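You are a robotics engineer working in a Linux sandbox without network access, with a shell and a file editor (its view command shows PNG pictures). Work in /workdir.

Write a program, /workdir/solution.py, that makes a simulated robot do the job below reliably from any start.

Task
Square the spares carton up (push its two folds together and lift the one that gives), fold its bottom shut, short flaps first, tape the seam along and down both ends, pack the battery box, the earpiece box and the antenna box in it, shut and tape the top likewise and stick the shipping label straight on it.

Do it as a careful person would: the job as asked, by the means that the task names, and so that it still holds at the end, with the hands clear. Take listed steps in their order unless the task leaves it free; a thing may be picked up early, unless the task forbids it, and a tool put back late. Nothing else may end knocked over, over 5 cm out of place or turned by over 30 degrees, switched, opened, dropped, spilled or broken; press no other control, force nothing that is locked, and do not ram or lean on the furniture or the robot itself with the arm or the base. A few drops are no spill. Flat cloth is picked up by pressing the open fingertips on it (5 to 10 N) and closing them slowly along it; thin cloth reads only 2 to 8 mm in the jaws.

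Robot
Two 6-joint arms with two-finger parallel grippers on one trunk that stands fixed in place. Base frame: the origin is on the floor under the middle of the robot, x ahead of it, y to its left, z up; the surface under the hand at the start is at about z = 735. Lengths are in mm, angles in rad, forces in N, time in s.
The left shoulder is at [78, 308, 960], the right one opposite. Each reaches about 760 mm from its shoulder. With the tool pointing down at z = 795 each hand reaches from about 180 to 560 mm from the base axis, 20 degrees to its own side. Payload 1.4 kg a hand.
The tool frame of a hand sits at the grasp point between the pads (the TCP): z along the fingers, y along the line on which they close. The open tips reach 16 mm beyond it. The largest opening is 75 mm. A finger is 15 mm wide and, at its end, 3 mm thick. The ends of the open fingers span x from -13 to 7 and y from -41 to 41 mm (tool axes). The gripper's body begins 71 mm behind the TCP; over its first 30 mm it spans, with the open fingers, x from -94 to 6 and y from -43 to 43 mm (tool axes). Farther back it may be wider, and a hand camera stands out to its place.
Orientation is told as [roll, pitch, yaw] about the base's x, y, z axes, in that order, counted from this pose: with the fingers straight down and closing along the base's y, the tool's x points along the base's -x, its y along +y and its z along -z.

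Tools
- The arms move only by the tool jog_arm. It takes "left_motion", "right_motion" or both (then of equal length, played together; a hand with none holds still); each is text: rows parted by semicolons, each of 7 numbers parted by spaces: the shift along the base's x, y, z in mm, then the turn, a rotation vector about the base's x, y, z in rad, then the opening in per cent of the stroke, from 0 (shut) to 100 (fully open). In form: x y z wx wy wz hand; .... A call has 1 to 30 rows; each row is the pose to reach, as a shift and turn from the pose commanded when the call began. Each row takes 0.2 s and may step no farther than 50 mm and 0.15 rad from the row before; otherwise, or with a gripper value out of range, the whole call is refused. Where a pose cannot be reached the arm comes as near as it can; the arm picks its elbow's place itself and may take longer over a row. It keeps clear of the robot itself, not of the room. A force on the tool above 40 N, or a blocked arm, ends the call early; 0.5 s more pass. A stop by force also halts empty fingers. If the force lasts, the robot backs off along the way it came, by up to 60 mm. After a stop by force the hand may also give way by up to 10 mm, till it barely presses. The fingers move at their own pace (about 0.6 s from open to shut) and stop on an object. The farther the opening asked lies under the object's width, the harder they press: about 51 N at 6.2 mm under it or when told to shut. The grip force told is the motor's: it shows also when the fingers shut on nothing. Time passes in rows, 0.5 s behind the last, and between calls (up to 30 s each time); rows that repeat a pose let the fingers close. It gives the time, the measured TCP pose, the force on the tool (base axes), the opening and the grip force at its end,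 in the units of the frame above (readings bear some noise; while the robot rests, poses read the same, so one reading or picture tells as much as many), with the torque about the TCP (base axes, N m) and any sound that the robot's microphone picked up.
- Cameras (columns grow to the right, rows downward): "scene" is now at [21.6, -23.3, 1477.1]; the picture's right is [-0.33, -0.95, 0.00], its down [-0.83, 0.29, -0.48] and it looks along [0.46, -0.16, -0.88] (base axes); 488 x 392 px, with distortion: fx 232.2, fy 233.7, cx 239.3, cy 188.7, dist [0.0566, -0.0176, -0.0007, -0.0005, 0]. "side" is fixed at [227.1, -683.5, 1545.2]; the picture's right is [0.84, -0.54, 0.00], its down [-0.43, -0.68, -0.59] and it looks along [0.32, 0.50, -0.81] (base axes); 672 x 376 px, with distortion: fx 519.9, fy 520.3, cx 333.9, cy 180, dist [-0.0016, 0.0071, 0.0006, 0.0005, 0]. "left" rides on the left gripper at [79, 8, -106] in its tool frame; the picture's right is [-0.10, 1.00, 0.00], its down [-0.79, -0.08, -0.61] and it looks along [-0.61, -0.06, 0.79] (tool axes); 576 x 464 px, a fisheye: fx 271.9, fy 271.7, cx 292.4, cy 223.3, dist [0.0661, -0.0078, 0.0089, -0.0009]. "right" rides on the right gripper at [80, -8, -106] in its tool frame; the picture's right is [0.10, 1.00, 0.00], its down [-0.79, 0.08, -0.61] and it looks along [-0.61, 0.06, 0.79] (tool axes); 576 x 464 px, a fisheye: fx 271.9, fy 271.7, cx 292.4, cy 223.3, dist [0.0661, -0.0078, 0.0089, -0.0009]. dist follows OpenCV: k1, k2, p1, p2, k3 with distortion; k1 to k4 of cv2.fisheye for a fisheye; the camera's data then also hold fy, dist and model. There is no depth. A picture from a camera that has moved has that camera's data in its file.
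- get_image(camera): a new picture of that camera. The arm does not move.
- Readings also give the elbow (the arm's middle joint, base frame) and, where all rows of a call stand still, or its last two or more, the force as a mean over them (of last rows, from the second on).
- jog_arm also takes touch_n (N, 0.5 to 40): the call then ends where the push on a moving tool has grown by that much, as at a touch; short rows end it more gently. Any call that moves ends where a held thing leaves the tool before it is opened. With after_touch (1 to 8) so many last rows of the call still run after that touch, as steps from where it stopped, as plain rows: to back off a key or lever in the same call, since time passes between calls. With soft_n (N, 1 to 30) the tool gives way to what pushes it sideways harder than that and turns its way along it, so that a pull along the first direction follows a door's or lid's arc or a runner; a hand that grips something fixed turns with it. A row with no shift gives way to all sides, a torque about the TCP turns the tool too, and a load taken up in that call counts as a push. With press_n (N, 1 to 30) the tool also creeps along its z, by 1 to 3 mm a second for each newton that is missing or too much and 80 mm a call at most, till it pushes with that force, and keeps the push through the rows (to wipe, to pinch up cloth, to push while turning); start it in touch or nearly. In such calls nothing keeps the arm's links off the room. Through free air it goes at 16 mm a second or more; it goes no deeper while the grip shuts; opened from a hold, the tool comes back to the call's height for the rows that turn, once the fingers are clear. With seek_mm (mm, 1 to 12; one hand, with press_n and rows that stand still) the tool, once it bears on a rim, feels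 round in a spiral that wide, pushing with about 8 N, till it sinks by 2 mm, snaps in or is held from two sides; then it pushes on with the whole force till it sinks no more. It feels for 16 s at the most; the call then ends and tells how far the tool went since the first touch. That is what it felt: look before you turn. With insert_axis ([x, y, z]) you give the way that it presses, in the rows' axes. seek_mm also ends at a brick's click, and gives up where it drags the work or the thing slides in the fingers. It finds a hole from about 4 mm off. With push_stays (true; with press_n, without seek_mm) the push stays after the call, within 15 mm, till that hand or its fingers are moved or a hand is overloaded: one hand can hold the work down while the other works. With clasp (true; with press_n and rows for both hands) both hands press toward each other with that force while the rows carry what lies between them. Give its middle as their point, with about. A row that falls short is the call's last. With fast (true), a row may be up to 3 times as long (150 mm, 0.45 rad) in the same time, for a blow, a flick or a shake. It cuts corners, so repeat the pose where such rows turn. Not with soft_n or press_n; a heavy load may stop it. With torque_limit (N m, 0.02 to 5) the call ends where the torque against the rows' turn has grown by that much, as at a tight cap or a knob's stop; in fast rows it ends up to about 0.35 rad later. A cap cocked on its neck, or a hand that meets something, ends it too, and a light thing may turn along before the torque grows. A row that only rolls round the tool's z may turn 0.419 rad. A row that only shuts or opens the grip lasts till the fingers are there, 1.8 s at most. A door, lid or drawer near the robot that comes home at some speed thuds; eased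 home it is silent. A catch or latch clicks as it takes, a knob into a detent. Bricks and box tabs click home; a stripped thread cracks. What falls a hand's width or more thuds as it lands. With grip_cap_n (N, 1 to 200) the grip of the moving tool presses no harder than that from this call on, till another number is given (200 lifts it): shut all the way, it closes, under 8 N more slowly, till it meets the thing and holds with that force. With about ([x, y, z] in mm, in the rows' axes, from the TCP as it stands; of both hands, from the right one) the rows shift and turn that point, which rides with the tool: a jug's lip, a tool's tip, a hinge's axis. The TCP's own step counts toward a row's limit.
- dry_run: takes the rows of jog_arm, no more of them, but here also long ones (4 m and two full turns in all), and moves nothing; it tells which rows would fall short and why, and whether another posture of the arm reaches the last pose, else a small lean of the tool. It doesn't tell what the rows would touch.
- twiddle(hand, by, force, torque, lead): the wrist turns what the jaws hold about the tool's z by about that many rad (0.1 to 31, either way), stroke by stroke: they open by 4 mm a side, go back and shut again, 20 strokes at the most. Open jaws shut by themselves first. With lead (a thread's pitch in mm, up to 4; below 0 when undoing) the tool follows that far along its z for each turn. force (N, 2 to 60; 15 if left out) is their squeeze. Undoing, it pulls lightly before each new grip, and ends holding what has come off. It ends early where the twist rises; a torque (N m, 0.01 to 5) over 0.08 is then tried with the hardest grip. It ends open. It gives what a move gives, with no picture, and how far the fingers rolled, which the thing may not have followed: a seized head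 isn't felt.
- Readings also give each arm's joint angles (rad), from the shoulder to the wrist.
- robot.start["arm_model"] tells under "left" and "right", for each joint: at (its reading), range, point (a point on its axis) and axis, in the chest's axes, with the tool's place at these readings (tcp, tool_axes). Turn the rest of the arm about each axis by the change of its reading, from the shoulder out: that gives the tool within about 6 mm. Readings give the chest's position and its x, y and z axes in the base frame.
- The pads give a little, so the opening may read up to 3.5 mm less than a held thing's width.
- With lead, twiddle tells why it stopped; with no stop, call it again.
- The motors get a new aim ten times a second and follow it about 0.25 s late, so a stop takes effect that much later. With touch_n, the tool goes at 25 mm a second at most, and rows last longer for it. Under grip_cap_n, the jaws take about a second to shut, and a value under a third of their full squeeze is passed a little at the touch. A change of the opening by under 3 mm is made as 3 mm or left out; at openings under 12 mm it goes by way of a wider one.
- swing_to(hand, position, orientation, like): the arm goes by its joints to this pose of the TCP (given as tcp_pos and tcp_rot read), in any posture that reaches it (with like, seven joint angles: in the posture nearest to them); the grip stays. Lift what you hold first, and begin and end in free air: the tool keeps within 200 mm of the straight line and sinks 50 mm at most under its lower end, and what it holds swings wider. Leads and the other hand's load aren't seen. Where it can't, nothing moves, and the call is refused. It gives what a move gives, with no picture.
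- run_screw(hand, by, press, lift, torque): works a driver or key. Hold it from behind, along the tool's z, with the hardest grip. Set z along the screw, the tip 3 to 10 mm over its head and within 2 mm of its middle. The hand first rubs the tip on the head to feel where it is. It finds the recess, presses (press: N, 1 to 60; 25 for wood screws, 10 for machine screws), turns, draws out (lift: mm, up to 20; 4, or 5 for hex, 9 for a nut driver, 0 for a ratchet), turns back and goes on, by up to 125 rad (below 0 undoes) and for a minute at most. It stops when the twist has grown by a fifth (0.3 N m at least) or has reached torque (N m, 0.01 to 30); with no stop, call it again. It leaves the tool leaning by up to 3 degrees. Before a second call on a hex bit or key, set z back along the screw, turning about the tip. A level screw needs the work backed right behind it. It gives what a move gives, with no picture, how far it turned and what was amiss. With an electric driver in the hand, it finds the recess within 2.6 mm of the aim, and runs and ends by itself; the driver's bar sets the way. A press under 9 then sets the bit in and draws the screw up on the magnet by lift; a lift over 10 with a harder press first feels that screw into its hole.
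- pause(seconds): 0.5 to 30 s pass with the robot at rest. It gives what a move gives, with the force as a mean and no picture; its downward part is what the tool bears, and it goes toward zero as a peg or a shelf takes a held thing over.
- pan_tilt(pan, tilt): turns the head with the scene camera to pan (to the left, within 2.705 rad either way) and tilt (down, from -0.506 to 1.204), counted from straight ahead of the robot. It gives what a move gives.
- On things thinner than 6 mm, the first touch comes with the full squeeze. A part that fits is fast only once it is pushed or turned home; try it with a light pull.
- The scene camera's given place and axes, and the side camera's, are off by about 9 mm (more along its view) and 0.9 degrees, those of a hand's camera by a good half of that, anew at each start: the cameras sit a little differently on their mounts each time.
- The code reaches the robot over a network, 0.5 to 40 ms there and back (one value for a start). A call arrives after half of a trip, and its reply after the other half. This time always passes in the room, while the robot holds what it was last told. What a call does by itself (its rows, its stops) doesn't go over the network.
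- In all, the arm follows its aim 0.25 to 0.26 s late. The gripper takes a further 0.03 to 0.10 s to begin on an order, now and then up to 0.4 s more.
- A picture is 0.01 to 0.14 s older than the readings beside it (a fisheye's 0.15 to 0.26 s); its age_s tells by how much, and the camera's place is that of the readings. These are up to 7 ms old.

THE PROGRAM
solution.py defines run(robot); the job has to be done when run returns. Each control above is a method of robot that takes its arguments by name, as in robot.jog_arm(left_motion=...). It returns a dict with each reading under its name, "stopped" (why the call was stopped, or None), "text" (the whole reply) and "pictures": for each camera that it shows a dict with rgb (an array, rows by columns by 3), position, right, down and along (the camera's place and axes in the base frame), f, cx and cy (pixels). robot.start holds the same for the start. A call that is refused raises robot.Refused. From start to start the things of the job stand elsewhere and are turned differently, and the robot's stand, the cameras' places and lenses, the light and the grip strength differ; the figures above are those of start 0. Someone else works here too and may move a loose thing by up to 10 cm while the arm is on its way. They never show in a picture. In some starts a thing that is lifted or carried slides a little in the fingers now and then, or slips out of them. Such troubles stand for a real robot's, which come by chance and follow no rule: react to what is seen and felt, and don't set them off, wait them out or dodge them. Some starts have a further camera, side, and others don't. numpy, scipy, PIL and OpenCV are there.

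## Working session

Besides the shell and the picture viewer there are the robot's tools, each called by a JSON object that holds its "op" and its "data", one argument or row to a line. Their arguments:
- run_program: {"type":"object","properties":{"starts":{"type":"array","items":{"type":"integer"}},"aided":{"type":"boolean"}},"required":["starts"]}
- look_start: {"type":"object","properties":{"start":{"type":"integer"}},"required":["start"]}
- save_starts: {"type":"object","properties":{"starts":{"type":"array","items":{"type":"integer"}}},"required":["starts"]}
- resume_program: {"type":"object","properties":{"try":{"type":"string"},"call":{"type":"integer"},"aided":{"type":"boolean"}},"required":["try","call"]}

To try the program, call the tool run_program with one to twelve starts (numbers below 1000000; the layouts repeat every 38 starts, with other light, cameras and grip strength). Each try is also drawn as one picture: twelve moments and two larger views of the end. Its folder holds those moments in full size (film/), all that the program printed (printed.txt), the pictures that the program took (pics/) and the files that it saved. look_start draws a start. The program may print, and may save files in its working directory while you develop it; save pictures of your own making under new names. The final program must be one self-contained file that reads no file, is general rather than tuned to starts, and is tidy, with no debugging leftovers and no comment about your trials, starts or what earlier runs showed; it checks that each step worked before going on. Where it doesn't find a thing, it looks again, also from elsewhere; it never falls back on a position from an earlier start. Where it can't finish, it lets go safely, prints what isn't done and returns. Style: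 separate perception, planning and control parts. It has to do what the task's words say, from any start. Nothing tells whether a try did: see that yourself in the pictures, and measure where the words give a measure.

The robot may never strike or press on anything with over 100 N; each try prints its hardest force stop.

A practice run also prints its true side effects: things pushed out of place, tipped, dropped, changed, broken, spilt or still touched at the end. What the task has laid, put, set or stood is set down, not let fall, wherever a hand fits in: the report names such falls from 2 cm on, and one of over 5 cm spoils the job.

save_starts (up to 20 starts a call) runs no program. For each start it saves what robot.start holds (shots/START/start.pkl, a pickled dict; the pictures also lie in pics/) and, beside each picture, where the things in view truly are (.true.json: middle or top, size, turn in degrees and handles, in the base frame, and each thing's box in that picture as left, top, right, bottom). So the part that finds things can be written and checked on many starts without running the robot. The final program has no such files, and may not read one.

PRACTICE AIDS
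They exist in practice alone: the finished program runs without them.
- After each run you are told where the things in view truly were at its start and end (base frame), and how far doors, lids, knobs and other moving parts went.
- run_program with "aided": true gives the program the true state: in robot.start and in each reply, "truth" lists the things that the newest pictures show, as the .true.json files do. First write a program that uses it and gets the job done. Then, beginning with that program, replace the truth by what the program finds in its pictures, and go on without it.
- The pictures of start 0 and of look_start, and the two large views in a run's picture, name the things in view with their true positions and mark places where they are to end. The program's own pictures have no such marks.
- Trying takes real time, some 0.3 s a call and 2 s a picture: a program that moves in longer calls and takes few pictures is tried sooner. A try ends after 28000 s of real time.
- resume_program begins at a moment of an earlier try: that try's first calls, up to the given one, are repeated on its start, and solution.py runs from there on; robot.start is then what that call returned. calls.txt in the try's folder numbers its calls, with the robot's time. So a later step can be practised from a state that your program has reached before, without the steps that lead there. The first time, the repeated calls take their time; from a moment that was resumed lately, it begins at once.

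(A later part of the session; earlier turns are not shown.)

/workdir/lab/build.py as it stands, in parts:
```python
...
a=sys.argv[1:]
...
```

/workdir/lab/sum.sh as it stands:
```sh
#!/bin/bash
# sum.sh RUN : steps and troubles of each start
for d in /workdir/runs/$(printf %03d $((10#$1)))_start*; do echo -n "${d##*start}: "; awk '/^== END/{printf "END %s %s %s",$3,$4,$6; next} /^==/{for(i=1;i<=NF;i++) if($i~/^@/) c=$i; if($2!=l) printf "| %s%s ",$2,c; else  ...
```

```bash
cd /workdir && sed -n 1,420p src/job.py
```

```text
from eyes import *

# ======================================================================================================================
# The steps of the job
# ======================================================================================================================

FINGERTIPS = Load(TIP * EZ)
BOX_SQUEEZE = 22.0


def succeeds(action):
    try:
        action()
    except Failed as trouble:
        print(f'Trouble: {trouble}.')
        return False
    return True


class Job:
    """Each step looks first, and returns True if it finds its work done; else it does the next part of that work."""

    def __init__(self, robot):
        self.arms = Arms(robot)
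        self.eyes = Eyes(robot, self.arms)
        self.things = self.arms.things
        self.layout = self.grip = self.grasp = self.gun_spot = self.carried = None
        self.unfolded, self.overfolded, self.packed, self.unchecked, self.tries = set(), [], set(), None, 0

    def plan(self):
        """What is to be done, the step that does it, and how many turns it may take."""
        return [('look the table over', self.survey, 4),
                ('move the tape gun aside', lambda: self.move_gun(self.layout.aside), 8),
                ('square the carton up', self.square_up, 18),
                ('stand the carton on end', self.stand_up, 7),
                ('fold the bottom shut', self.fold_shut, 18),
                ('tape the bottom', self.tape, 14),
                ('turn the carton over', self.turn_over, 10),
                ('pack the boxes', self.pack, 20),
                ('fold the top shut', self.fold_shut, 18),
                ('tape the top', self.tape, 14),
                ('stick the label on', self.label, 6),
                ('put the tape gun back', lambda: self.move_gun(self.layout.back), 8)]

    def repeat(self, step, turns):
        self.tries = 0
        for _ in range(turns):
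            try:
                if step():
                    return True
            except Failed as trouble:
                print(f'Trouble: {trouble}.')
                self.let_go()
        return False

    def let_go(self):
        """Frees both hands. What fails is tried once more after the rest."""
        parts = [self.arms.relax, partial(self.free, 'left'), partial(self.free, 'right')]
        for part in [part for part in parts if not succeeds(part)]:
            succeeds(part)

    def free(self, hand):
        """A hand opens only once it has set down what it carries."""
        {'left': self.put_box_back, 'right': self.put_gun_back}[hand]()
        if not self.arms.at_rest(hand):
            self.arms.release(hand)
            self.arms.draw_back(hand)
            self.arms.rest([hand])

    def stand_clear(self):
        self.arms.rest()
        return True

    @property
    def carton(self):
        return self.things['carton']

    @property
    def table(self):
        return self.things['table']

    # Looking ----------------------------------------------------------------------------------------------------------

    def survey(self):
        if 'scene' not in self.eyes.mounts:
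            self.eyes.calibrate_head()
        table = self.eyes.find('table', find_table)
        leaflet = self.eyes.search(lambda picture: find_leaflet(picture, table))
        if leaflet:
            self.things['leaflet'] = leaflet
        self.see_feeder()
        for hand in HANDS:
            if hand not in self.eyes.mounts:
                self.eyes.calibrate_arm(hand, self.see_flat)
        fixed = self.arms.obstacles('table', 'gun', 'carton', *BOX_SIZES)
        self.layout = Layout(table, fixed, self.see_gun(), self.see_flat())
        self.see_boxes()
        return True

    def see_feeder(self):
        guess = Feeder(self.table.x + 350, self.table.y - 170, 0)
        return self.eyes.find('feeder', lambda picture: find_feeder(picture, guess, 200, self.table))

    def see_gun(self):
        guess = Gun(self.table.x + 210, self.table.y - 820, 0)
        return self.eyes.find('gun', lambda picture: find_gun(picture, guess, 200, range(-48, 97, 8), self.table))

    def see_flat(self):
        guess = Tube(self.table.x + 190, self.table.y - 430, -90)
        return self.eyes.find('carton', lambda picture: find_flat(picture, guess, 200, range(-180, 0, 6), self.table))

    def see_box(self, name):
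        """A box as the head sees it; failing that, as behind the carton, the left hand looks down on it."""
        def finder(picture):
            box = find_box(picture, Box(self.table.x + 190, self.table.y - 190, 0, name), 300, self.table)
            return box if box and not is_hidden(picture, box, self.carton) else None

        box, last = self.eyes.search(finder), self.things.get(name)
        if last and not box:
            outward = unit(EZ + 0.3 * unit(np.r_[last.xy - self.carton.xy, 0]))
            box = find_box(self.eyes.look_at('left', last.origin, outward, 330), last, 150, self.table)
        return self.eyes.note(name, box)

    def see_boxes(self):
        return [self.see_box(name) for name in BOX_SIZES if name not in self.packed]

    def see_carton(self, *guesses, turn=20):
        """The carton in the likeliest of these states, each given with its doubts."""
        return self.eyes.find('carton', lambda picture: find_likeliest(picture, guesses, turn, self.table))

    def see_lying(self):
        tube = self.carton
        angles = range(2, 107, 8) if tube.angle > 10 else [2]
        return self.see_carton(*[(replace(tube, angle=angle), {}) for angle in angles])

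    def see_standing(self):
        doubts = {side: range(-15, 106, 10) for side in self.unfolded}
        self.unfolded = set()
        return self.see_carton((self.carton, doubts))

    # Moving things on the table ---------------------------------------------------------------------------------------

    def drag(self, ways, name, force):
        """The hands bear on a thing with their fingertips and take it along."""
        def aims(stations, down, onward=0.0):
            return {hand: [way.aim(i, 0, onward * unit(way.tip(i) - way.tip(i - 1) + 1e-6) - down * EZ)
                           for i in stations] for hand, way in ways.items()}

        for hand, way in ways.items():
            self.arms.loads[hand] = FINGERTIPS
            self.arms.travel(hand, workable(way, f'drag the {name}').aim(0, 0))
        self.eyes.confirm(name, hand if len(ways) == 1 else None)
        last = len(way.p) - 1
        self.arms.go(step=8, **aims([1], 0))
        self.arms.go(rise=2.5, **aims([1, 1], force))
        level = self.arms.point(hand)[2]
        for i in range(2, last):
            self.arms.go(step=10, turn=0.05, **aims([i], force, 0.45 * force + 0.2))
            if self.arms.point(hand)[2] < level - 15:
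                raise Failed(f'the fingertips slipped off the {name}')
        self.arms.go(step=15, **aims([last - 1, last], 0))
        self.arms.loads.update(dict.fromkeys(ways, Load()))

    def drag_carton(self, spot):
        self.drag(shut_dragging_ways(self.carton, spot, self.arms.obstacles('carton')), 'carton', 5)
        self.things['carton'] = self.carton.put(spot)

    def park_box(self, keep_out):
        """Slides one box out of the way or into reach; False if none needs it."""
        boxes = self.see_boxes()
        moves = parking_moves(boxes, keep_out, self.arms.obstacles('table', *BOX_SIZES), self.layout)
        if moves:
            self.slide_box(*moves[0])
        return bool(moves)

    def slide_box(self, box, goal):
        """By its sides or, where the fingers have no room there, by its top."""
        obstacles = self.arms.around('left', box.name)
        way = sliding_way(box, goal, obstacles)
        if way.score > 0.1:
            self.grip_box(box, way)
            self.arms.go(step=12, left=[way.aim(i) for i in CARRYING])
            self.arms.go(step=15, cap=200, left=[Aim(grip=(box.size[1] + 14) / STROKE)] * 3 + [way.aim(-1)])
        else:
            self.drag({'left': box_dragging_way(box, goal, obstacles)}, box.name, 4)
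        self.things[box.name] = goal

    def grip_box(self, box, way):
        opening = opening_for(box, self.arms.obstacles(box.name))
        self.arms.travel('left', workable(way, f'take the {box.name}').aim(0, opening))
        self.eyes.confirm(box.name, 'left')
        self.arms.go(step=12, left=way.aim(1))
        self.arms.jaws('left', *[0] * 10, cap=BOX_SQUEEZE)
        self.check_box(box, 10)

    def check_box(self, box, slack=4):
        if np.abs(self.arms.width('left') + 1 - box.size[1:]).min() > slack:
            raise Failed(f'the {box.name} is not between the fingers')

    def pinch(self, way):
        """The left hand comes down over an upright flap and shuts on it."""
        self.arms.travel('left', way.aim(0, 60))
        self.arms.go(step=15, left=way.aim(1))
        self.arms.jaws('left', 30, 10, 0, 0, 0, cap=200)
        self.check_pinch()

    def check_pinch(self):
        if not 1 < self.arms.width('left') < 7:
            raise Failed('the flap is not between the fingers')

    def unpinch(self):
        self.arms.go(left=[Aim(push=ZERO)] + [Aim(grip=grip) for grip in (15, 30, 45, 60)])
        aim = self.arms.aims['left']
        self.arms.go(step=15, left=Aim(aim.p - 45 * aim.R[:, 2] + 15 * EZ))

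    def tow(self, spot):
        way = workable(towing_way(self.carton, spot, self.arms.around('left', 'carton')), 'tow the carton')
        self.pinch(way)
        self.things['carton'] = self.carton.put(spot)
        self.arms.go(step=10, turn=0.04, left=[way.aim(i, push=0.8 * EZ) for i in CARRYING])
        self.unpinch()

    # The tape gun -----------------------------------------------------------------------------------------------------

    def take_gun(self, way):
        gun = self.things['gun']
        self.arms.travel('right', workable(way, 'take the tape gun').aim(0, 60))
        self.eyes.confirm('gun', 'right')
        self.arms.go(step=15, right=way.aim(1))
        self.arms.go(cap=200, right=[Aim(grip=grip) for grip in (40, 30, 0, 0, 0)])
        self.check_gun()
        self.grip, self.grasp, self.gun_spot = gun.local(way.p[1]), gun.R.T @ way.R[1], self.things.pop('gun')
        self.arms.loads['right'] = Load((Gun.ROLLER - self.grip) @ self.grasp, (Gun.BALANCE - self.grip) @ self.grasp,
                                        Gun.WEIGHT, gun_balls(self.grasp, self.grip))
        self.arms.go(step=10, right=Aim(way.p[1] + 25 * EZ))
        self.check_gun()

    def check_gun(self):
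        if not 17 < self.arms.width('right') < 27:
            raise Failed("the tape gun's handle is not between the fingers")

    def put_gun(self, spot):
        p, R = spot.world(self.grip), spot.R @ self.grasp
        self.arms.go(turn=0.08, right=Aim(p + 25 * EZ, R))
        self.arms.go(step=8, right=Aim(p))
        self.arms.loads['right'], self.things['gun'], self.grasp = Load(), spot, None
        self.arms.go(right=[Aim(), Aim(), Aim(grip=30), Aim(grip=45), Aim(grip=60), Aim(), Aim(p + 55 * EZ)])

    def put_gun_back(self):
        if self.grasp is not None and self.arms.width('right') < 10:
            self.grasp = None
        if self.grasp is not None:
            spot = self.gun_spot
            self.arms.go(right=[Aim(push=ZERO), Aim(self.arms.aims['right'].p + 20 * EZ)])
            self.arms.travel('right', Aim(spot.world(self.grip) + 55 * EZ, spot.R @ self.grasp))
            self.put_gun(spot)

    def move_gun(self, spot, leeway=18):
        gun, obstacles = self.see_gun(), self.arms.around('right', 'gun')
        if gun.near(spot, leeway, leeway / 2):
            return True
        way = gun_moving_way(gun, spot, obstacles)
        if way.score < 0.1 and gun.yaw > -10 and gun_moving_way(gun, gun, obstacles).score < 0.1:
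            return self.drag({'right': gun_nudging_way(gun, obstacles)}, 'gun', 0)
        self.take_gun(way)
        self.put_gun(spot)

    # Squaring the carton up -------------------------------------------------------------------------------------------

    def square_up(self):
        tube = self.see_lying()
        if tube.angle > 84:
            return True
        if tube.angle < 10:
            if self.park_box(self.layout.keep_out(tube)):
                return False
            if not self.layout.suits(tube):
                stop = self.layout.next_stop(tube)
                self.drag(flat_dragging_ways(tube, stop, self.arms.obstacles('carton')), 'carton', 5)
                self.things['carton'] = tube.put(stop)
                return False
        line, score = squaring_line(tube, self.arms.obstacles('carton'))
        if score < -0.15:
            raise Failed('the hands have no room to square the carton up')
        self.raise_wall(line)
        self.overfold(line)

    def raise_wall(self, tube):
        """Pushes the two folds together and lifts the one that gives."""
        arms, rows = self.arms, raising_rows(np.clip(tube.angle - 4, 2, 80), self.tries)
        angle, force, lag, lean = rows[0]
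        arms.travel('left', backing_aim(tube, 25, 60))
        arms.travel('right', raising_aim(tube, angle, 25, lag - 60, lean))
        self.eyes.confirm('carton')
        self.things['carton'] = replace(self.carton, angle=92)
        for out, push, down in ((18, 0, 3), (2, 3, 3), (2, 0.3 * force, 6), (2, 0.6 * force, 7)):
            arms.go(step=8, rise=2, left=backing_aim(tube, out, 0, push=push * tube.a - down * EZ),
                    right=raising_aim(tube, angle, out, lag + 3, lean, -push * tube.a - 2 * EZ * (angle < 10)))
            self.check_folds(tube, angle)
        for i, row in enumerate(rows):
            self.push_folds(tube, *row)
            if norm(arms.point('right') - arms.point('left')) > norm(fold_span(row[0])) + 35:
                for row in rows[i::-1]:
                    self.push_folds(tube, *row)
                self.tries += 1
                raise Failed('the fold does not give')

    def push_folds(self, tube, angle, force, lag, lean):
        self.arms.go(step=4 if angle < 12 else 10, rise=2.5, left=Aim(push=force * tube.a - (3 + force / 6) * EZ),
                     right=raising_aim(tube, angle, 2 + 0.4 * lag, lag, lean, -force * tube.a))
        self.check_folds(tube, angle)

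    def check_folds(self, tube, angle):
        if (self.arms.point('right') - self.arms.point('left')) @ tube.a < fold_span(angle)[0] - 45:
            raise Failed('a fingertip slipped off its fold')

    def overfold(self, tube):
        """Holds the wall far beyond square for a while, so that it springs back to square."""
        arms = self.arms
        arms.go(turn=0.07, left=backing_aim(tube, 3, 3, 1.5, 2 * tube.a - 3 * EZ))
        arms.go(step=10, right=[overfolding_aim(tube, *row) for row in ((100, 2), (110, 2), (118, 2), (120, 1, 3))])
        arms.pause(20)
        p = arms.aims['left'].p
        arms.go(step=15, left=[Aim(push=ZERO), Aim(p - 40 * tube.a + 30 * EZ), Aim(p - 120 * tube.a + 200 * EZ)])
        arms.go(step=10, right=overfolding_aim(tube, 137, 1, 3))
        arms.pause(25)
        arms.go(step=10, right=[overfolding_aim(tube, angle) for angle in range(130, 60, -10)])
        arms.go(right=Aim(arms.aims['right'].p + 30 * tube.a + 50 * EZ))

    def stand_up(self):
        """Pinches the upper bottom flap, and stands the carton on its top flaps."""
        arms, spot = self.arms, self.layout.standing
        if isinstance(self.carton, Tube):
            self.see_lying()
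        else:
            self.see_carton((self.carton, {}), (self.layout.flat.toward(spot, 0.5), {'angle': (80, 90, 100)}), turn=30)
        if isinstance(self.carton, Carton):
            return True
        tube, obstacles = self.carton, self.arms.around('left', 'carton')
        spot = choose(around(spot, (-20, 0, 20), range(-60, 31, 30), (-15, 0, 10)), lambda carton: (
            room([carton], arms.obstacles('carton', 'table')) / 20, tipping_way(tube, carton, obstacles).score + 0.3))
        way = tipping_way(tube, spot, obstacles)
        if way.score <= 0:
            return self.drag({'right': tube_nudging_way(tube, self.arms.around('right', 'carton'))}, 'carton', 0)
        arms.travel('left', way.aim(0, 70))
        arms.go(step=15, cap=200, left=[way.aim(1)] + [Aim(grip=25)] * 3)
        self.things['carton'] = spot
        arms.go(left=[Aim(*between((way.p[1], way.R[1]), (way.p[2], way.R[2]), share), grip)
                      for share, grip in ((0.25, 18), (0.5, 12), (0.75, 6), (1, 0), (1, 0), (1, 0))])
        self.check_pinch()
        arms.go(step=12, turn=0.05, left=[way.aim(i, push=row[4] * EZ) for i, row in enumerate(TIPPING[1:], 3)])
        arms.go(step=15, left=[Aim(grip=grip, push=ZERO) for grip in (8, 16, 24, 32, 40)] + [way.aim(-1)])

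    # Folding flaps ----------------------------------------------------------------------------------------------------

    def fold_shut(self):
        carton = self.see_standing()
        taping_spot = self.layout.taping[carton.rim]
        standing = [side for side in SHORT_FLAPS if not self.lies_flat(side)]
        if standing and carton.back < 30:
            way = short_folding_way(carton, standing[0], self.arms.around('right', 'carton'))
            spot = carton if way.score > 0.2 else self.layout.folding(carton, self.arms.obstacles('carton', 'table'))
            if way.score > 0 and carton.near(spot, 15, 4):
                self.fold_short_flap(standing[0], way)
            else:
                self.tow(spot)
        elif carton.back < 30 and not carton.near(taping_spot, 20, 5):
            self.tow(taping_spot)
        else:
            return self.fold_long_flaps()

    def lies_flat(self, side):
        """A short flap that springs back too far would jam the long ones, so it is overfolded again if in doubt."""
        times = self.overfolded.count(side)
        return times > 0 and getattr(self.carton, side) > np.interp(times, (1, 2, 3), (87.5, 79, 66))

    def fold_short_flap(self, side, way):
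        arms, angle = self.arms, getattr(self.carton, side)
        first = min(1 + np.abs(SHORT_FOLD[1:] - angle).argmin(), ON_TIPS)
        arms.loads['right'] = FINGERTIPS
        arms.travel('right', Aim(way.p[first] + 28 * EZ, way.R[first], 0))
        self.unfolded.add(side)
        if first < ON_TIPS:
            arms.go(step=8, right=[way.aim(i, push=-7 * EZ) for i in range(first, ON_TIPS)])
            tip = way.tip(ON_TIPS) * vec(1, 1, 0) + arms.point('right') * EZ
            if tip[2] > way.tip(ON_TIPS - 1)[2] + 15:
                raise Failed(f'the {side} flap does not give')
            arms.go(rise=3, right=[tip_aim(tip, way.R[i], push=-2.5 * EZ) for i in (ON_TIPS - 1, ON_TIPS)])
        self.overfold_flap(side, way)
        arms.go(right=[way.aim(i, push=ZERO) for i in range(len(SHORT_FOLD) - 2, ON_TIPS - 4, -1)])
        self.things['carton'] = replace(self.carton, **{side: 88})

    def overfold_flap(self, side, way):
        """Holds a short flap far beyond flat for a while, so that it springs back to flat."""
        arms, down = self.arms, np.interp(SHORT_FOLD, (100, 145), (3, 6.5))
        for i in (ON_TIPS + 1, ON_TIPS + 2):
            for force in range(3, 17, 3):
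                arms.go(step=8, right=way.aim(i, push=-force * EZ))
                if arms.point('right')[2] < way.tip(i)[2] + 5:
                    break
            else:
                raise Failed(f'the {side} flap is stuck')
        arms.go(step=8, turn=0.06, right=[way.aim(i, push=-down[i] * EZ) for i in range(ON_TIPS + 3, len(down))])
        arms.pause(10)
        self.overfolded.append(side)

    def fold_long_flaps(self):
        standing = [side for side in LONG_FLAPS if getattr(self.carton, side) < 33]
        if standing:
            self.fold_long_flap(standing[0])
        return not standing

    def fold_long_flap(self, side):
        arms, outward = self.arms, self.carton.crease(side)[1][:, 0]
        way = workable(long_folding_way(self.carton, side, self.arms.around('left', 'carton')), 'fold a long flap')
        down = np.interp(LONG_FOLD, (0, 25, 45, 60, 90), (10, 11, 9, 14, 14))
        inward = np.interp(LONG_FOLD, (0, 10, 20, 45), (0, 3, 3, 0))
        arms.travel('left', way.aim(0, 0))
        self.unfolded.add(side)
        aims = [way.aim(i, 0, -down[i] * EZ - inward[i] * outward) for i in range(len(down))]
```

```bash
cd /workdir && sed -n 420,790p src/job.py
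```

```text
        aims = [way.aim(i, 0, -down[i] * EZ - inward[i] * outward) for i in range(len(down))]
        for first, last in ((1, 1), (2, 4), (5, 5), (6, 6), (7, 9)):
            arms.go(step=10, turn=0.07, left=aims[first:last + 1])
            if arms.point('left')[2] > way.tip(last)[2] + (18 if last < 9 else 25):
                self.overfolded = []
                raise Failed(f'the {side} flap does not give')
        if arms.point('left')[2] < self.carton.rim - 15:
            raise Failed(f'the fingertips slipped off the {side} flap')
        arms.pause(6)
        arms.go(left=[Aim(push=ZERO), Aim(way.p[-1] + 45 * EZ + 5 * outward),
                      Aim(way.p[-1] + 95 * EZ + 15 * outward, way.R[-3])])
        self.things['carton'], self.unfolded = replace(self.carton, **{side: 52}), set()

    # Taping -----------------------------------------------------------------------------------------------------------

    def tape(self):
        ajar = replace(self.carton, front=52, back=52), {side: (10, 52) for side in self.unfolded}
        carton, spot = self.see_carton(ajar, (self.carton.shut(), {})), self.layout.taping[self.carton.rim]
        self.unfolded = set()
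        if carton.front > 80 and self.is_taped():
            return True
        if not self.fold_long_flaps():
            return False
        if not self.layout.suits_taping(carton):
            return self.drag_carton(spot)
        way = gun_way(self.see_gun(), self.arms.around('right', 'gun'))
        if way.score < 0.15 and not self.move_gun(self.layout.ready, 6):
            return False
        self.take_gun(way)
        self.arms.go(right=Aim(self.arms.aims['right'].p + 60 * EZ))
        self.check_gun()
        self.hold_seam()
        self.tries += 1
        Taping(self, vec((0, 7, 4), ZERO, (0, -7, 4))[self.tries % 3]).run()
        self.put_gun_back()

    def is_taped(self):
        """The head sees the seam and the left end; the right hand has to look at the right end."""
        carton, picture, edge = self.carton, self.eyes.picture(), HALF_LONG - 8
        if (taped_share(picture, carton, (-edge, 0, 4), (edge, 0, 4)) < 0.94
                or taped_share(picture, carton, (-HALF_LONG, 0, -6), (-HALF_LONG, 0, -38)) < 0.85):
            return False
        picture = self.eyes.look_at('right', carton.at(HALF_LONG, 0, -25), carton.a, 200, 0.8)
        carton = find_again(picture, carton)
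        return taped_share(picture, carton, (HALF_LONG, 0, -6), (HALF_LONG, 0, -38)) > 0.85

    def hold_seam(self):
        way = workable(seam_holding_way(self.carton, self.arms.obstacles('carton')), 'hold the long flaps')
        self.arms.travel('left', way.aim(0, 100))
        self.eyes.confirm('carton')
        self.unfolded.update(LONG_FLAPS)
        self.arms.go(step=12, left=[way.aim(1, push=-3 * EZ), way.aim(2, push=-8 * EZ)])
        if self.arms.point('left')[2] > self.carton.rim - 15:
            self.arms.go(left=Aim(push=-22 * EZ))
        if not -15 < self.arms.point('left')[2] - self.carton.rim < 30:
            raise Failed('the long flaps are not held flat')
        self.things['carton'], self.unfolded = self.carton.shut(), set()

    # Turning the carton over ------------------------------------------------------------------------------------------

    def turn_over(self):
        upright, spot, first = self.layout.packing, self.layout.rolling, 0
        carton = self.see_carton((spot.put(self.carton), {}), turn=25)
        roll = find_roll(self.eyes.picture(), carton)
        if roll == 180:
            self.things['carton'], self.overfolded = upright.put(carton), []
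            return True
        if roll == 90:
            first, carton = ON_SIDE, replace(carton, rim=TABLE + 2 * HALF_WIDE - 4)
            spot = Carton(*rolling_blocks(spot, upright)[first].middle[:2], upright.yaw)
            upright = Carton(*carton.world(spot.local(upright.origin))[:2], carton.yaw)
        if carton.near(spot, 22, 8):
            self.roll(rolling_blocks(carton, upright)[first:], [row[4] for row in ROLLING[first:]])
        else:
            self.things['carton'] = carton
            self.drag_carton(spot)
            self.things['carton'] = replace(self.carton, rim=RIM_BOTTOM_UP)

    def roll(self, blocks, downs):
        """Clasps the end walls near an upper edge, and rolls the carton over backward between the fingers."""
        def aims(stations, force):
            return {hand: [way.aim(i, 0, TOWARD_MIDDLE[hand] * force * blocks[i].R[:, 0] - downs[i] * EZ)
                           for i in stations] for hand, way in ways.items()}

        def apart(i, out, back):
            return {hand: Aim(way.p[i] - TOWARD_MIDDLE[hand] * out * blocks[i].R[:, 0] - back * way.R[i][:, 2],
                              way.R[i], 0, ZERO) for hand, way in ways.items()}

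        arms, obstacles = self.arms, self.arms.obstacles('carton')
        ways = {hand: workable(clasping_way(hand, blocks, obstacles), 'turn the carton over') for hand in HANDS}
        for hand, aim in apart(0, 25, 0).items():
            arms.loads[hand] = Load(13 * EZ)
            arms.travel(hand, aim)
        arms.go(step=8, rise=2.5, **{hand: aims([0], 0)[hand] + aims([0], 10)[hand] for hand in HANDS})
        for last in range(1, len(blocks)):
            if min(abs(arms.force(hand) @ blocks[last - 1].R[:, 0]) for hand in HANDS) < 2.5:
                raise Failed('the carton slipped out of the clasp')
            arms.go(step=12, turn=0.05, **aims([last], 10))
        arms.go(**aims([last], 0))
        arms.go(step=15, **apart(last, 12, 35))
        arms.loads.update(dict.fromkeys(HANDS, Load()))
        self.things['carton'] = self.layout.packing

    # Packing ----------------------------------------------------------------------------------------------------------

    def pack(self):
        if self.unchecked:
            self.look_inside(self.see_standing())
        if len(self.packed) == len(BOX_SIZES):
            return True
        carton, boxes, self.unchecked = self.see_standing(), self.see_boxes(), None
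        box, spot = boxes[0], self.layout.filling(carton, boxes)
        if not carton.near(spot, 12, 4):
            return self.tow(spot)
        way = grasping_way(box, self.arms.around('left', box.name))
        if way.score < 0.05 and self.park_box([carton.body()]):
            return False
        self.take_box(box, way)
        self.put_box(box, self.carton)
        self.look_inside(self.carton)

    def take_box(self, box, way):
        """Lifts a box, and takes it over the carton with room for it to swing down in the fingers."""
        arms, (length, width, height) = self.arms, box.size
        self.grip_box(box, way)
        self.check_box(box)
        level = box.world(grid((15 - length / 2, 0, length / 2 - 15), [0], [height / 2]).T)
        middles = np.r_[level, [way.tip(1) - (length - FROM_END - width / 2) * EZ]]
        arms.loads['left'] = Load(balls=np.c_[(middles - way.p[1]) @ way.R[1], [width / 2 + 3] * 4])
        self.carried, self.unchecked = (self.things.pop(box.name), way), box.name
        arms.go(step=15, left=way.aim(0))
        self.check_box(box)
        arms.travel('left', packing_aim(self.carton, ENTRY, 0, HOVER))
        self.check_box(box)
        self.eyes.confirm('carton')
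        self.things['carton'] = find_again(self.eyes.picture(), self.carton)

    def put_box_back(self):
        """Lays a box that is still in the fingers back on the table."""
        arms, (box, way) = self.arms, self.carried or (None, None)
        if box and arms.width('left') > 15:
            if norm(self.carton.local(arms.point('left'))[:2]) < HALF_WIDE:
                arms.go(step=15, left=[packing_aim(self.carton, ENTRY, 0, z, push=ZERO)
                                       for z in np.linspace(max(arms.point('left')[2], 780), HOVER, 4)])
            aims = laying_aims(box, way)
            arms.travel('left', aims[0])
            arms.go(step=10, left=aims + [Aim()] * 2 + [Aim(grip=(box.size[1] + 14) / STROKE)] * 3 + [way.aim(0)])
            self.things[box.name] = box
        self.carried = None

    def put_box(self, box, carton):
        """Sets a box on the floor and, gripped anew at its end, takes it to its lane, clear of the short flaps."""
        def aims(*stations):
            return [packing_aim(carton, *station) for station in stations]

        def along():
            return carton.local(arms.point('left'))[0]

        arms, side, still = self.arms, BOX_SIDES[box.name], [Aim()] * 2
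        loose = [Aim(grip=(arms.width('left') + 10) / STROKE)] * 4
        arms.go(step=15, left=aims((ENTRY, 0, 950), (ENTRY, 0, 880), (ENTRY, 0, 800)))
        for lane in side * INNER_LANE + vec(0, 9, -9):
            arms.go(step=8, left=aims((46, lane, 795, None, ZERO), (46, lane, 760), (46, lane, 753, None, -1.5 * EZ)))
            if arms.point('left')[2] < 768:
                break
        if arms.point('left')[2] > 792:
            raise Failed(f'the {box.name} does not come down flat')
        arms.loads['left'], self.carried, end = Load(), None, along() + FROM_END
        arms.go(step=6, left=loose + aims((end - 7, lane, 756, None, ZERO)) + still + [Aim(grip=0)] * 5)
        near, outer = max(along() - end + max(FAR_END, box.size[0] / 2) - 2, NEAREST), side * OUTER_LANE or lane
        arms.go(step=6, left=aims((near, lane, 760), (near, outer, 766)))
        if along() > near + 7:
            arms.go(rise=1, left=Aim(push=EZ - 2 * carton.a))
        arms.go(step=6, left=aims((near, outer, 760, None, ZERO)) + still + loose)
        arms.go(step=12, cap=200, left=aims((near, outer, 785), (NEAREST, 0, 800)))
        if side > 0:
            arms.go(step=8, left=[Aim(grip=0)] * 3 + aims((NEAREST, 0, 755), (NEAREST - 8, 0, 755)))
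            self.spread()
            arms.go(step=12, left=aims((NEAREST, 0, 800)))
        arms.go(step=18, left=aims((ENTRY, 0, 805), (ENTRY, 0, 880), (ENTRY, 0, 965)))

    def spread(self):
        """The fingers push two boxes apart, in steps so short that they stop before they crush them on the walls."""
        for grip in np.arange(24, 75, 4.5):
            self.arms.jaws('left', grip, grip)
            if self.arms.width('left') < grip * STROKE - 0.8:
                break
        self.arms.jaws('left', *[grip - 20] * 3)

    def look_inside(self, carton):
        """Notes whether the box that was carried last lies in the carton."""
        if is_inside(self.eyes.look_at('left', carton.at(0, 0, -75), EZ, 320), carton, self.unchecked):
            self.packed, self.unchecked = self.packed | {self.unchecked}, None

    # Labelling --------------------------------------------------------------------------------------------------------

    def label(self):
        carton = self.see_carton((self.carton, {}))
        label = find_label(self.eyes.picture(), carton)
        if label:
            self.press_label(label)
            return True
        feeder = self.see_feeder()
        peeling, laying = labelling_ways(feeder, carton, self.arms.obstacles('feeder', 'carton'))
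        self.peel_label(workable(peeling, 'take the label'), feeder.a)
        self.lay_label(workable(laying, 'lay the label'))

    def peel_label(self, way, onward):
        """The fingers reach farther after each miss, and draw back if they catch the feeder's plate as well."""
        arms, deeper = self.arms, min(7 * self.tries, 14)
        arms.travel('left', way.aim(0, 30))
        arms.go(step=8, cap=200, left=way.aim(1))
        self.tries += 1
        for depth in range(deeper, -15, -7):
            arms.go(step=8, left=[Aim(grip=30)] * 3 + [Aim(way.p[2] + depth * onward)])
            arms.jaws('left', 15, 8, 0, 0, 0)
            if arms.width('left') < 1.5:
                return arms.go(step=8, left=[way.aim(i) for i in range(3, len(PEELING))])
        raise Failed('the label is not between the fingers')

    def lay_label(self, laying):
        """The left hand drapes the label on the carton, and lets go once the right one holds it down."""
        arms = self.arms
        arms.loads['left'] = Load(balls=vec((0, 0, 50, 45), (0, 0, 85, 45)))
        arms.travel('left', laying.aim(0), step=30, turn=0.1)
        arms.go(step=5, left=[laying.aim(i) for i in range(1, 6)])
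        arms.loads['left'] = Load()
        way = self.dab(carton.at(35, LABEL_LANE, 4))
        arms.go(step=4, left=[laying.aim(6, 14)] * 4 + [laying.aim(7), laying.aim(8)])
        arms.go(step=15, right=[Aim(push=ZERO), way.aim(-1)])

    def dab(self, point):
        """The right fingertips come down on a point and press on it."""
        way = workable(pressing_way('right', point[None], self.arms.around('right', 'carton')), 'press the label')
        self.arms.travel('right', way.aim(0, 0))
        self.arms.go(step=8, right=[way.aim(1), way.aim(1, push=-8 * EZ), Aim()])
        return way

    def press_label(self, label):
        points = label.world(grid((46, 23, 0, -23, -46), [0], [label.z - TABLE]).T)
        way = workable(pressing_way('right', points, self.arms.around('right', 'carton')), 'press the label')
        self.arms.travel('right', way.aim(0, 0))
        for i in range(1, len(points) + 1):
            above = Aim(way.p[i] + 14 * EZ, way.R[i], 0, ZERO)
            self.arms.go(step=10, right=[above, way.aim(i), way.aim(i, push=-8 * EZ), Aim(), Aim(push=ZERO), above])
        self.arms.go(right=way.aim(-1))


class Taping:
    """One run of the gun: up the right end, along the seam and down the left end, where the blade cuts the tape.

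    A station is the roller's place along the seam and above the rim, the gun's lean, and its push along a and down.
    The roller cannot be seen on the right end, so runs that follow a miss climb it a little aside and higher.
    """
    WALL, TOP = HALF_LONG + ROLLER_RADIUS, 4 + ROLLER_RADIUS

    def __init__(self, job, aside):
        self.job, self.arms, self.carton, self.grasp, self.lead = job, job.arms, job.carton, job.grasp, ZERO
        self.aside, self.low = aside, -56 if job.carton.rim == RIM_BOTTOM_UP else -44

    def place(self, along, up, lean, push=0.0, down=0.0):
        """Where the roller is to be read: under a push, the wrist bends aside by more than its motors tell."""
        return vec(along, -2.5 - 0.25 * push, up) + self.aside * (along > HALF_LONG)

    def aim(self, along, up, lean, push=0.0, down=0.0):
        """A carton that has given way to the roller is pushed the less for it."""
        push = min(push + 0.11 * max(-self.job.carton.local(self.carton.origin)[0] - 3, 0), 0) if push < -1 else push
        along, across, up = self.place(along, up, lean, push) + self.lead
        return roller_aim(self.carton, self.grasp, along, up, lean, across, push * self.carton.a - down * EZ)

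    def roller(self):
        return self.carton.local(self.arms.point('right', (Gun.ROLLER - Gun.GRIP) @ self.grasp))

    def move(self, *stations, step=8):
        """Goes through stations and tells what was heard. The next move makes up for the roller's drift."""
        self.arms.sounds = ''
        self.arms.go(step=step, turn=0.05, rise=2.5, right=[self.aim(*station) for station in stations])
        self.job.check_gun()
        free = np.abs(self.arms.aims['right'].push @ self.carton.R) < 2
        self.lead = np.clip(self.lead + 0.6 * free * (self.place(*stations[-1]) - self.roller()), -25, 25)
        return self.arms.sounds

    def sight(self):
        """Finds how far the roller really is to the side of the seam, as the gun sags in the fingers."""
        self.arms.travel('right', self.aim(90, 45, 14))
        self.job.check_gun()
        self.see_seam()
        (p, R), expected, across = self.arms.pose('right'), self.carton.world(self.roller()), self.carton.b
        seen = self.job.eyes.search(lambda picture: find_roller(picture, expected, R @ self.grasp.T), hands=())
        if seen is None:
            raise Failed('the roller was not found')
        seen = expected + (seen - expected) @ across * across
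        self.grasp = self.grasp @ Rotation.align_vectors([(expected - p) @ R], [(seen - p) @ R])[0].as_matrix()

    def see_seam(self):
        self.carton = self.carton.put(find_again(self.job.eyes.picture(), self.job.carton.put(self.carton)))

    def settle(self, *stations):
        """Goes through stations and stays at the last till the roller is on the seam, as the carton may give way."""
        self.move(*stations)
        for _ in range(2):
            self.see_seam()
            if abs((self.place(*stations[-1]) - self.roller())[1]) < 5:
                break
            self.move(stations[-1])
        if norm(self.place(*stations[-1]) - self.roller()) > 45:
            raise Failed('the roller does not bear on the carton')

    def climb(self):
        wall, low = self.WALL, self.low - 4
        self.move((wall + 30, 45, 14), (wall + 25, low, 14), step=20)
        self.move((wall + 16, low, 14))
        self.settle((wall + 3, low, 14), (wall, low + 2, 14, -6.5))
        for up in (-36, -18):
            self.settle((wall, up, 15, -6.5))
        if self.roller()[2] < -18:
            self.move((wall, -14, 15, -6.5))
        self.move((wall, -14, 16), (wall + 3, 20, 20), (HALF_LONG - 4, 22, 24), (HALF_LONG - 4, self.TOP, 26, 0, 3))
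        self.carton = replace(self.carton, rim=self.carton.rim + np.clip(self.roller()[2] - self.TOP, -18, 10))
        self.settle((HALF_LONG - 7, self.TOP, 26, 0, 7))

    def cross(self, *places):
        for along in places:
            self.move((along, self.TOP, np.interp(along, (-100, 50, 115), (42, 35, 26)), -0.5, 7.5))

    def descend(self):
        wall = -self.WALL
        for along in (-112, -128, -140, -152):
            self.move((along, self.TOP, 42, 0, 6.5))
            if self.roller()[2] < -3:
                break
        self.lead = 6 * EY
        self.move((wall - 6, -18, 43))
        self.move((wall - 3, -18, 43))
        self.move((wall, -20, 43, 6.5, 1.5))
        self.move((wall, -34, 44, 6.5, 1))
        self.move((wall, self.low + 4, 44, 6.5, 1))
        for lean in range(41, 25, -3):
            if 'snap' in self.move((wall, self.low + 4, lean, 6.5, 1)):
                break
        self.move((wall, self.low + 4, lean), (wall - 25, self.low + 8, 35), step=15)

    def run(self):
        arms, a, b = self.arms, self.carton.a, self.carton.b
        way = workable(side_holding_way(self.carton, arms.obstacles('carton')), 'hold the carton')
        self.sight()
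        self.climb()
        self.cross(90, 50)
        p = arms.aims['left'].p
        arms.go(left=[Aim(p - 20 * a, push=ZERO), Aim(p + 25 * EZ - 80 * a + 30 * b)])
        arms.travel('left', Aim(way.p[2] + 60 * EZ + 90 * b - 40 * a, way.R[2], 0))
        self.see_seam()
        self.cross(10, -35, -80)
        arms.go(left=[Aim(way.p[2] + 40 * EZ + 30 * b), way.aim(2), way.aim(2, push=-22 * EZ)])
        self.descend()
        arms.go(left=[Aim(push=ZERO), Aim(way.p[2] + 30 * EZ + 40 * b)])
        arms.rest(['left'])
        self.move((-self.WALL - 35, 50, 35), step=15)


def run(robot):
    job = Job(robot)
    plan = job.plan()
    while plan and job.repeat(*plan[0][1:]):
        plan.pop(0)
    if plan:
        print('Not done:', '; '.join(what for what, _, _ in plan))
    job.repeat(job.stand_clear, 2)
```

```bash
cd /workdir && lab/sum.sh 104 | sed -E 's/( @[0-9]+)+ \|/ |/g' | cut -c1-900
```

```text
0: | 1@66 | 2@77 | 3@158 | 4@167 | 5@224 | 6@288 | 7@331 | 8@413 | 9@471 | 10@534 [NameError: name 'carton' is not defined. Did you mean: 'self.carton'?] END @545 t1073 real1212
15: | 1@66 | 2@77 | 3@168 | 4@177 | 5@235 | 6@295 | 7@338 | 8@415 | 9@473 | 10@534 [NameError: name 'carton' is not defined. Did you mean: 'self.carton'?] END @549 t1067 real1188
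18: | 1@66 | 2@86 | 3@167 [the flap is not between the fingers.] @175 [the flap is not between the fingers.] @183 [the flap is not between the fingers.] END @187 t338 real379
2: | 1@66 | 2@77 | 3@147 | 4@156 | 5@206 | 6@267 | 7@310 | 8@392 | 9@459 @520 [the carton was not found.] @534 [the carton was not found.] @550 [the carton was not found.] END @566 t1095 real1244
24: | 1@66 | 2@77 | 3@154 | 4@163 | 5@212 | 6@273 | 7@316 | 8@393 | 9@443 | 10@504 [NameError: name 'carton' is not defined. Did you mean: 'self.carton'?] END @515 t982 real1129
26: | 1@66 | 2@77 | 3@158 | 4@167 | 5@216 | 6@279 | 7@322 | 8@409 | 9@467 | 10@528 [NameError: name 'carton' is not defined. Did you mean: 'self.carton'?] END @539 t1044 real1190
27: | 1@66 | 2@77 @87 @102 [a move ended early: stopped in row 2 (left hand): the force on the too] @126 @140 [a move ended early: stopped in row 5 (left hand): the force on the too] @163 @177 [a move ended early: stopped in row 5 (left hand): the force on the too] END @191 t267 real335
28: | 1@66 | 2@77 | 3@136 | 4@145 | 5@194 | 6@255 | 7@298 | 8@375 | 9@441 | 10@501 [NameError: name 'carton' is not defined. Did you mean: 'self.carton'?] END @512 t1021 real1159
3: | 1@66 [the tape gun's handle is not between the fingers.] | 2@99 | 3@169 | 4@178 | 5@236 | 6@295 | 7@338 | 8@434 | 9@493 | 10@554 [NameError: name 'carton' is not defined. Did you mean: 'self.carton'?] END @565 t1094 real1192
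31: | 1@66 | 2@77 [the battery box is not between the fingers.] | 3@154 | 4@163 | 5@213 | 6@454 | 7@497 | 8@574 | 9@635 | 10@694 [NameError: name 'carton' is not defined. Did you mean: 'self.carton'?] END @705 t1340 real1560
34: | 1@66 | 2@77 | 3@196 | 4@205 | 5@254 | 6@313 | 7@356 | 8@433 | 9@491 | 10@551 [the left arm has no room to take the label.] @555 [the left arm has no room to take the label.] @558 [the left arm has no room to take the label.] END @561 t1093 real1196
37: | 1@66 | 2@77 | 3@125 | 4@134 | 5@183 | 6@242 @255 @281 @295 @309 @323 @337 @351 @365 @379 [Not done: turn the carton over; pack the boxes; fold the top shut; tap] END @395 t694 real743
```

```bash
cd /workdir && sed -i 's/way = self.dab(carton.at(35, LABEL_LANE, 4))/way = self.dab(self.carton.at(35, LABEL_LANE, 4))/' src/job.py && cat >> lab/build.py <<'EOF'
# undefined / unused names and attributes
import ast,dis,builtins,types
code=compile(text,'sol','exec'); ns={'__name__':'solcheck'}
m=types.ModuleType('solcheck'); sys.modules['solcheck']=m; ns=m.__dict__; exec(code,ns)
used=set()
def walk(c):
    for i in dis.get_instructions(c):
        if i.opname in('LOAD_GLOBAL','LOAD_NAME'):
            used.add(i.argval)
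            if i.opname=='LOAD_GLOBAL' and i.argval not in ns and not hasattr(builtins,i.argval): print('UNDEFINED',i.argval,'in',c.co_qualname)
    for k in c.co_consts:
        if isinstance(k,types.CodeType): walk(k)
walk(code)
print('unused globals:',[k for k in ns if not k.startswith('__') and k not in used and k!='run'])
tree=ast.parse(text)
attrs={n.attr for n in ast.walk(tree) if isinstance(n,ast.Attribute) and isinstance(n.ctx,ast.Load)}
stored={n.attr for n in ast.walk(tree) if isinstance(n,ast.Attribute) and isinstance(n.ctx,ast.Store)}
members={}
for c in ast.walk(tree):
    if isinstance(c,ast.ClassDef):
        own={n.attr for n in ast.walk(c) if isinstance(n,ast.Attribute) and isinstance(n.ctx,ast.Store) and isinstance(n.value,ast.Name) and n.value.id=='self'}
        members[c.name]=own|set(dir(ns[c.name]))|set(getattr(ns[c.name],'__dataclass_fields__',()))
        un=[f.name for f in c.body if isinstance(f,ast.FunctionDef) and f.name not in attrs and not f.name.startswith('__')]
        if un: print('unused methods',c.name,un)
for c in ast.walk(tree):
    if isinstance(c,ast.ClassDef):
        for n in ast.walk(c):
            if isinstance(n,ast.Attribute):
                v=ast.unparse(n.value)
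                k={'self':c.name,'self.arms':'Arms','arms':'Arms','self.eyes':'Eyes','self.job':'Job','job':'Job','self.layout':'Layout','self.job.eyes':'Eyes'}.get(v)
                if k and n.attr not in members[k] and not any(n.attr in members[s.__name__] for s in ns[k].__subclasses__()): print('NO ATTR',v,n.attr,'line',n.lineno)
for f in ast.walk(tree):
    if isinstance(f,ast.FunctionDef):
        st={n.id for n in ast.walk(f) if isinstance(n,ast.Name) and isinstance(n.ctx,ast.Store)}|{a.arg for a in f.args.args}
        ld={n.id for n in ast.walk(f) if isinstance(n,ast.Name) and isinstance(n.ctx,ast.Load)}
        un=st-ld-{'_','self'}
        if un: print('unused locals',f.name,un)
EOF
python3 lab/build.py
```

```text
2957 lines; 0 long
unused globals: []
NO ATTR self.arms middles line 633
NO ATTR self.arms radii line 637
unused locals place {'lean', 'down'}
```

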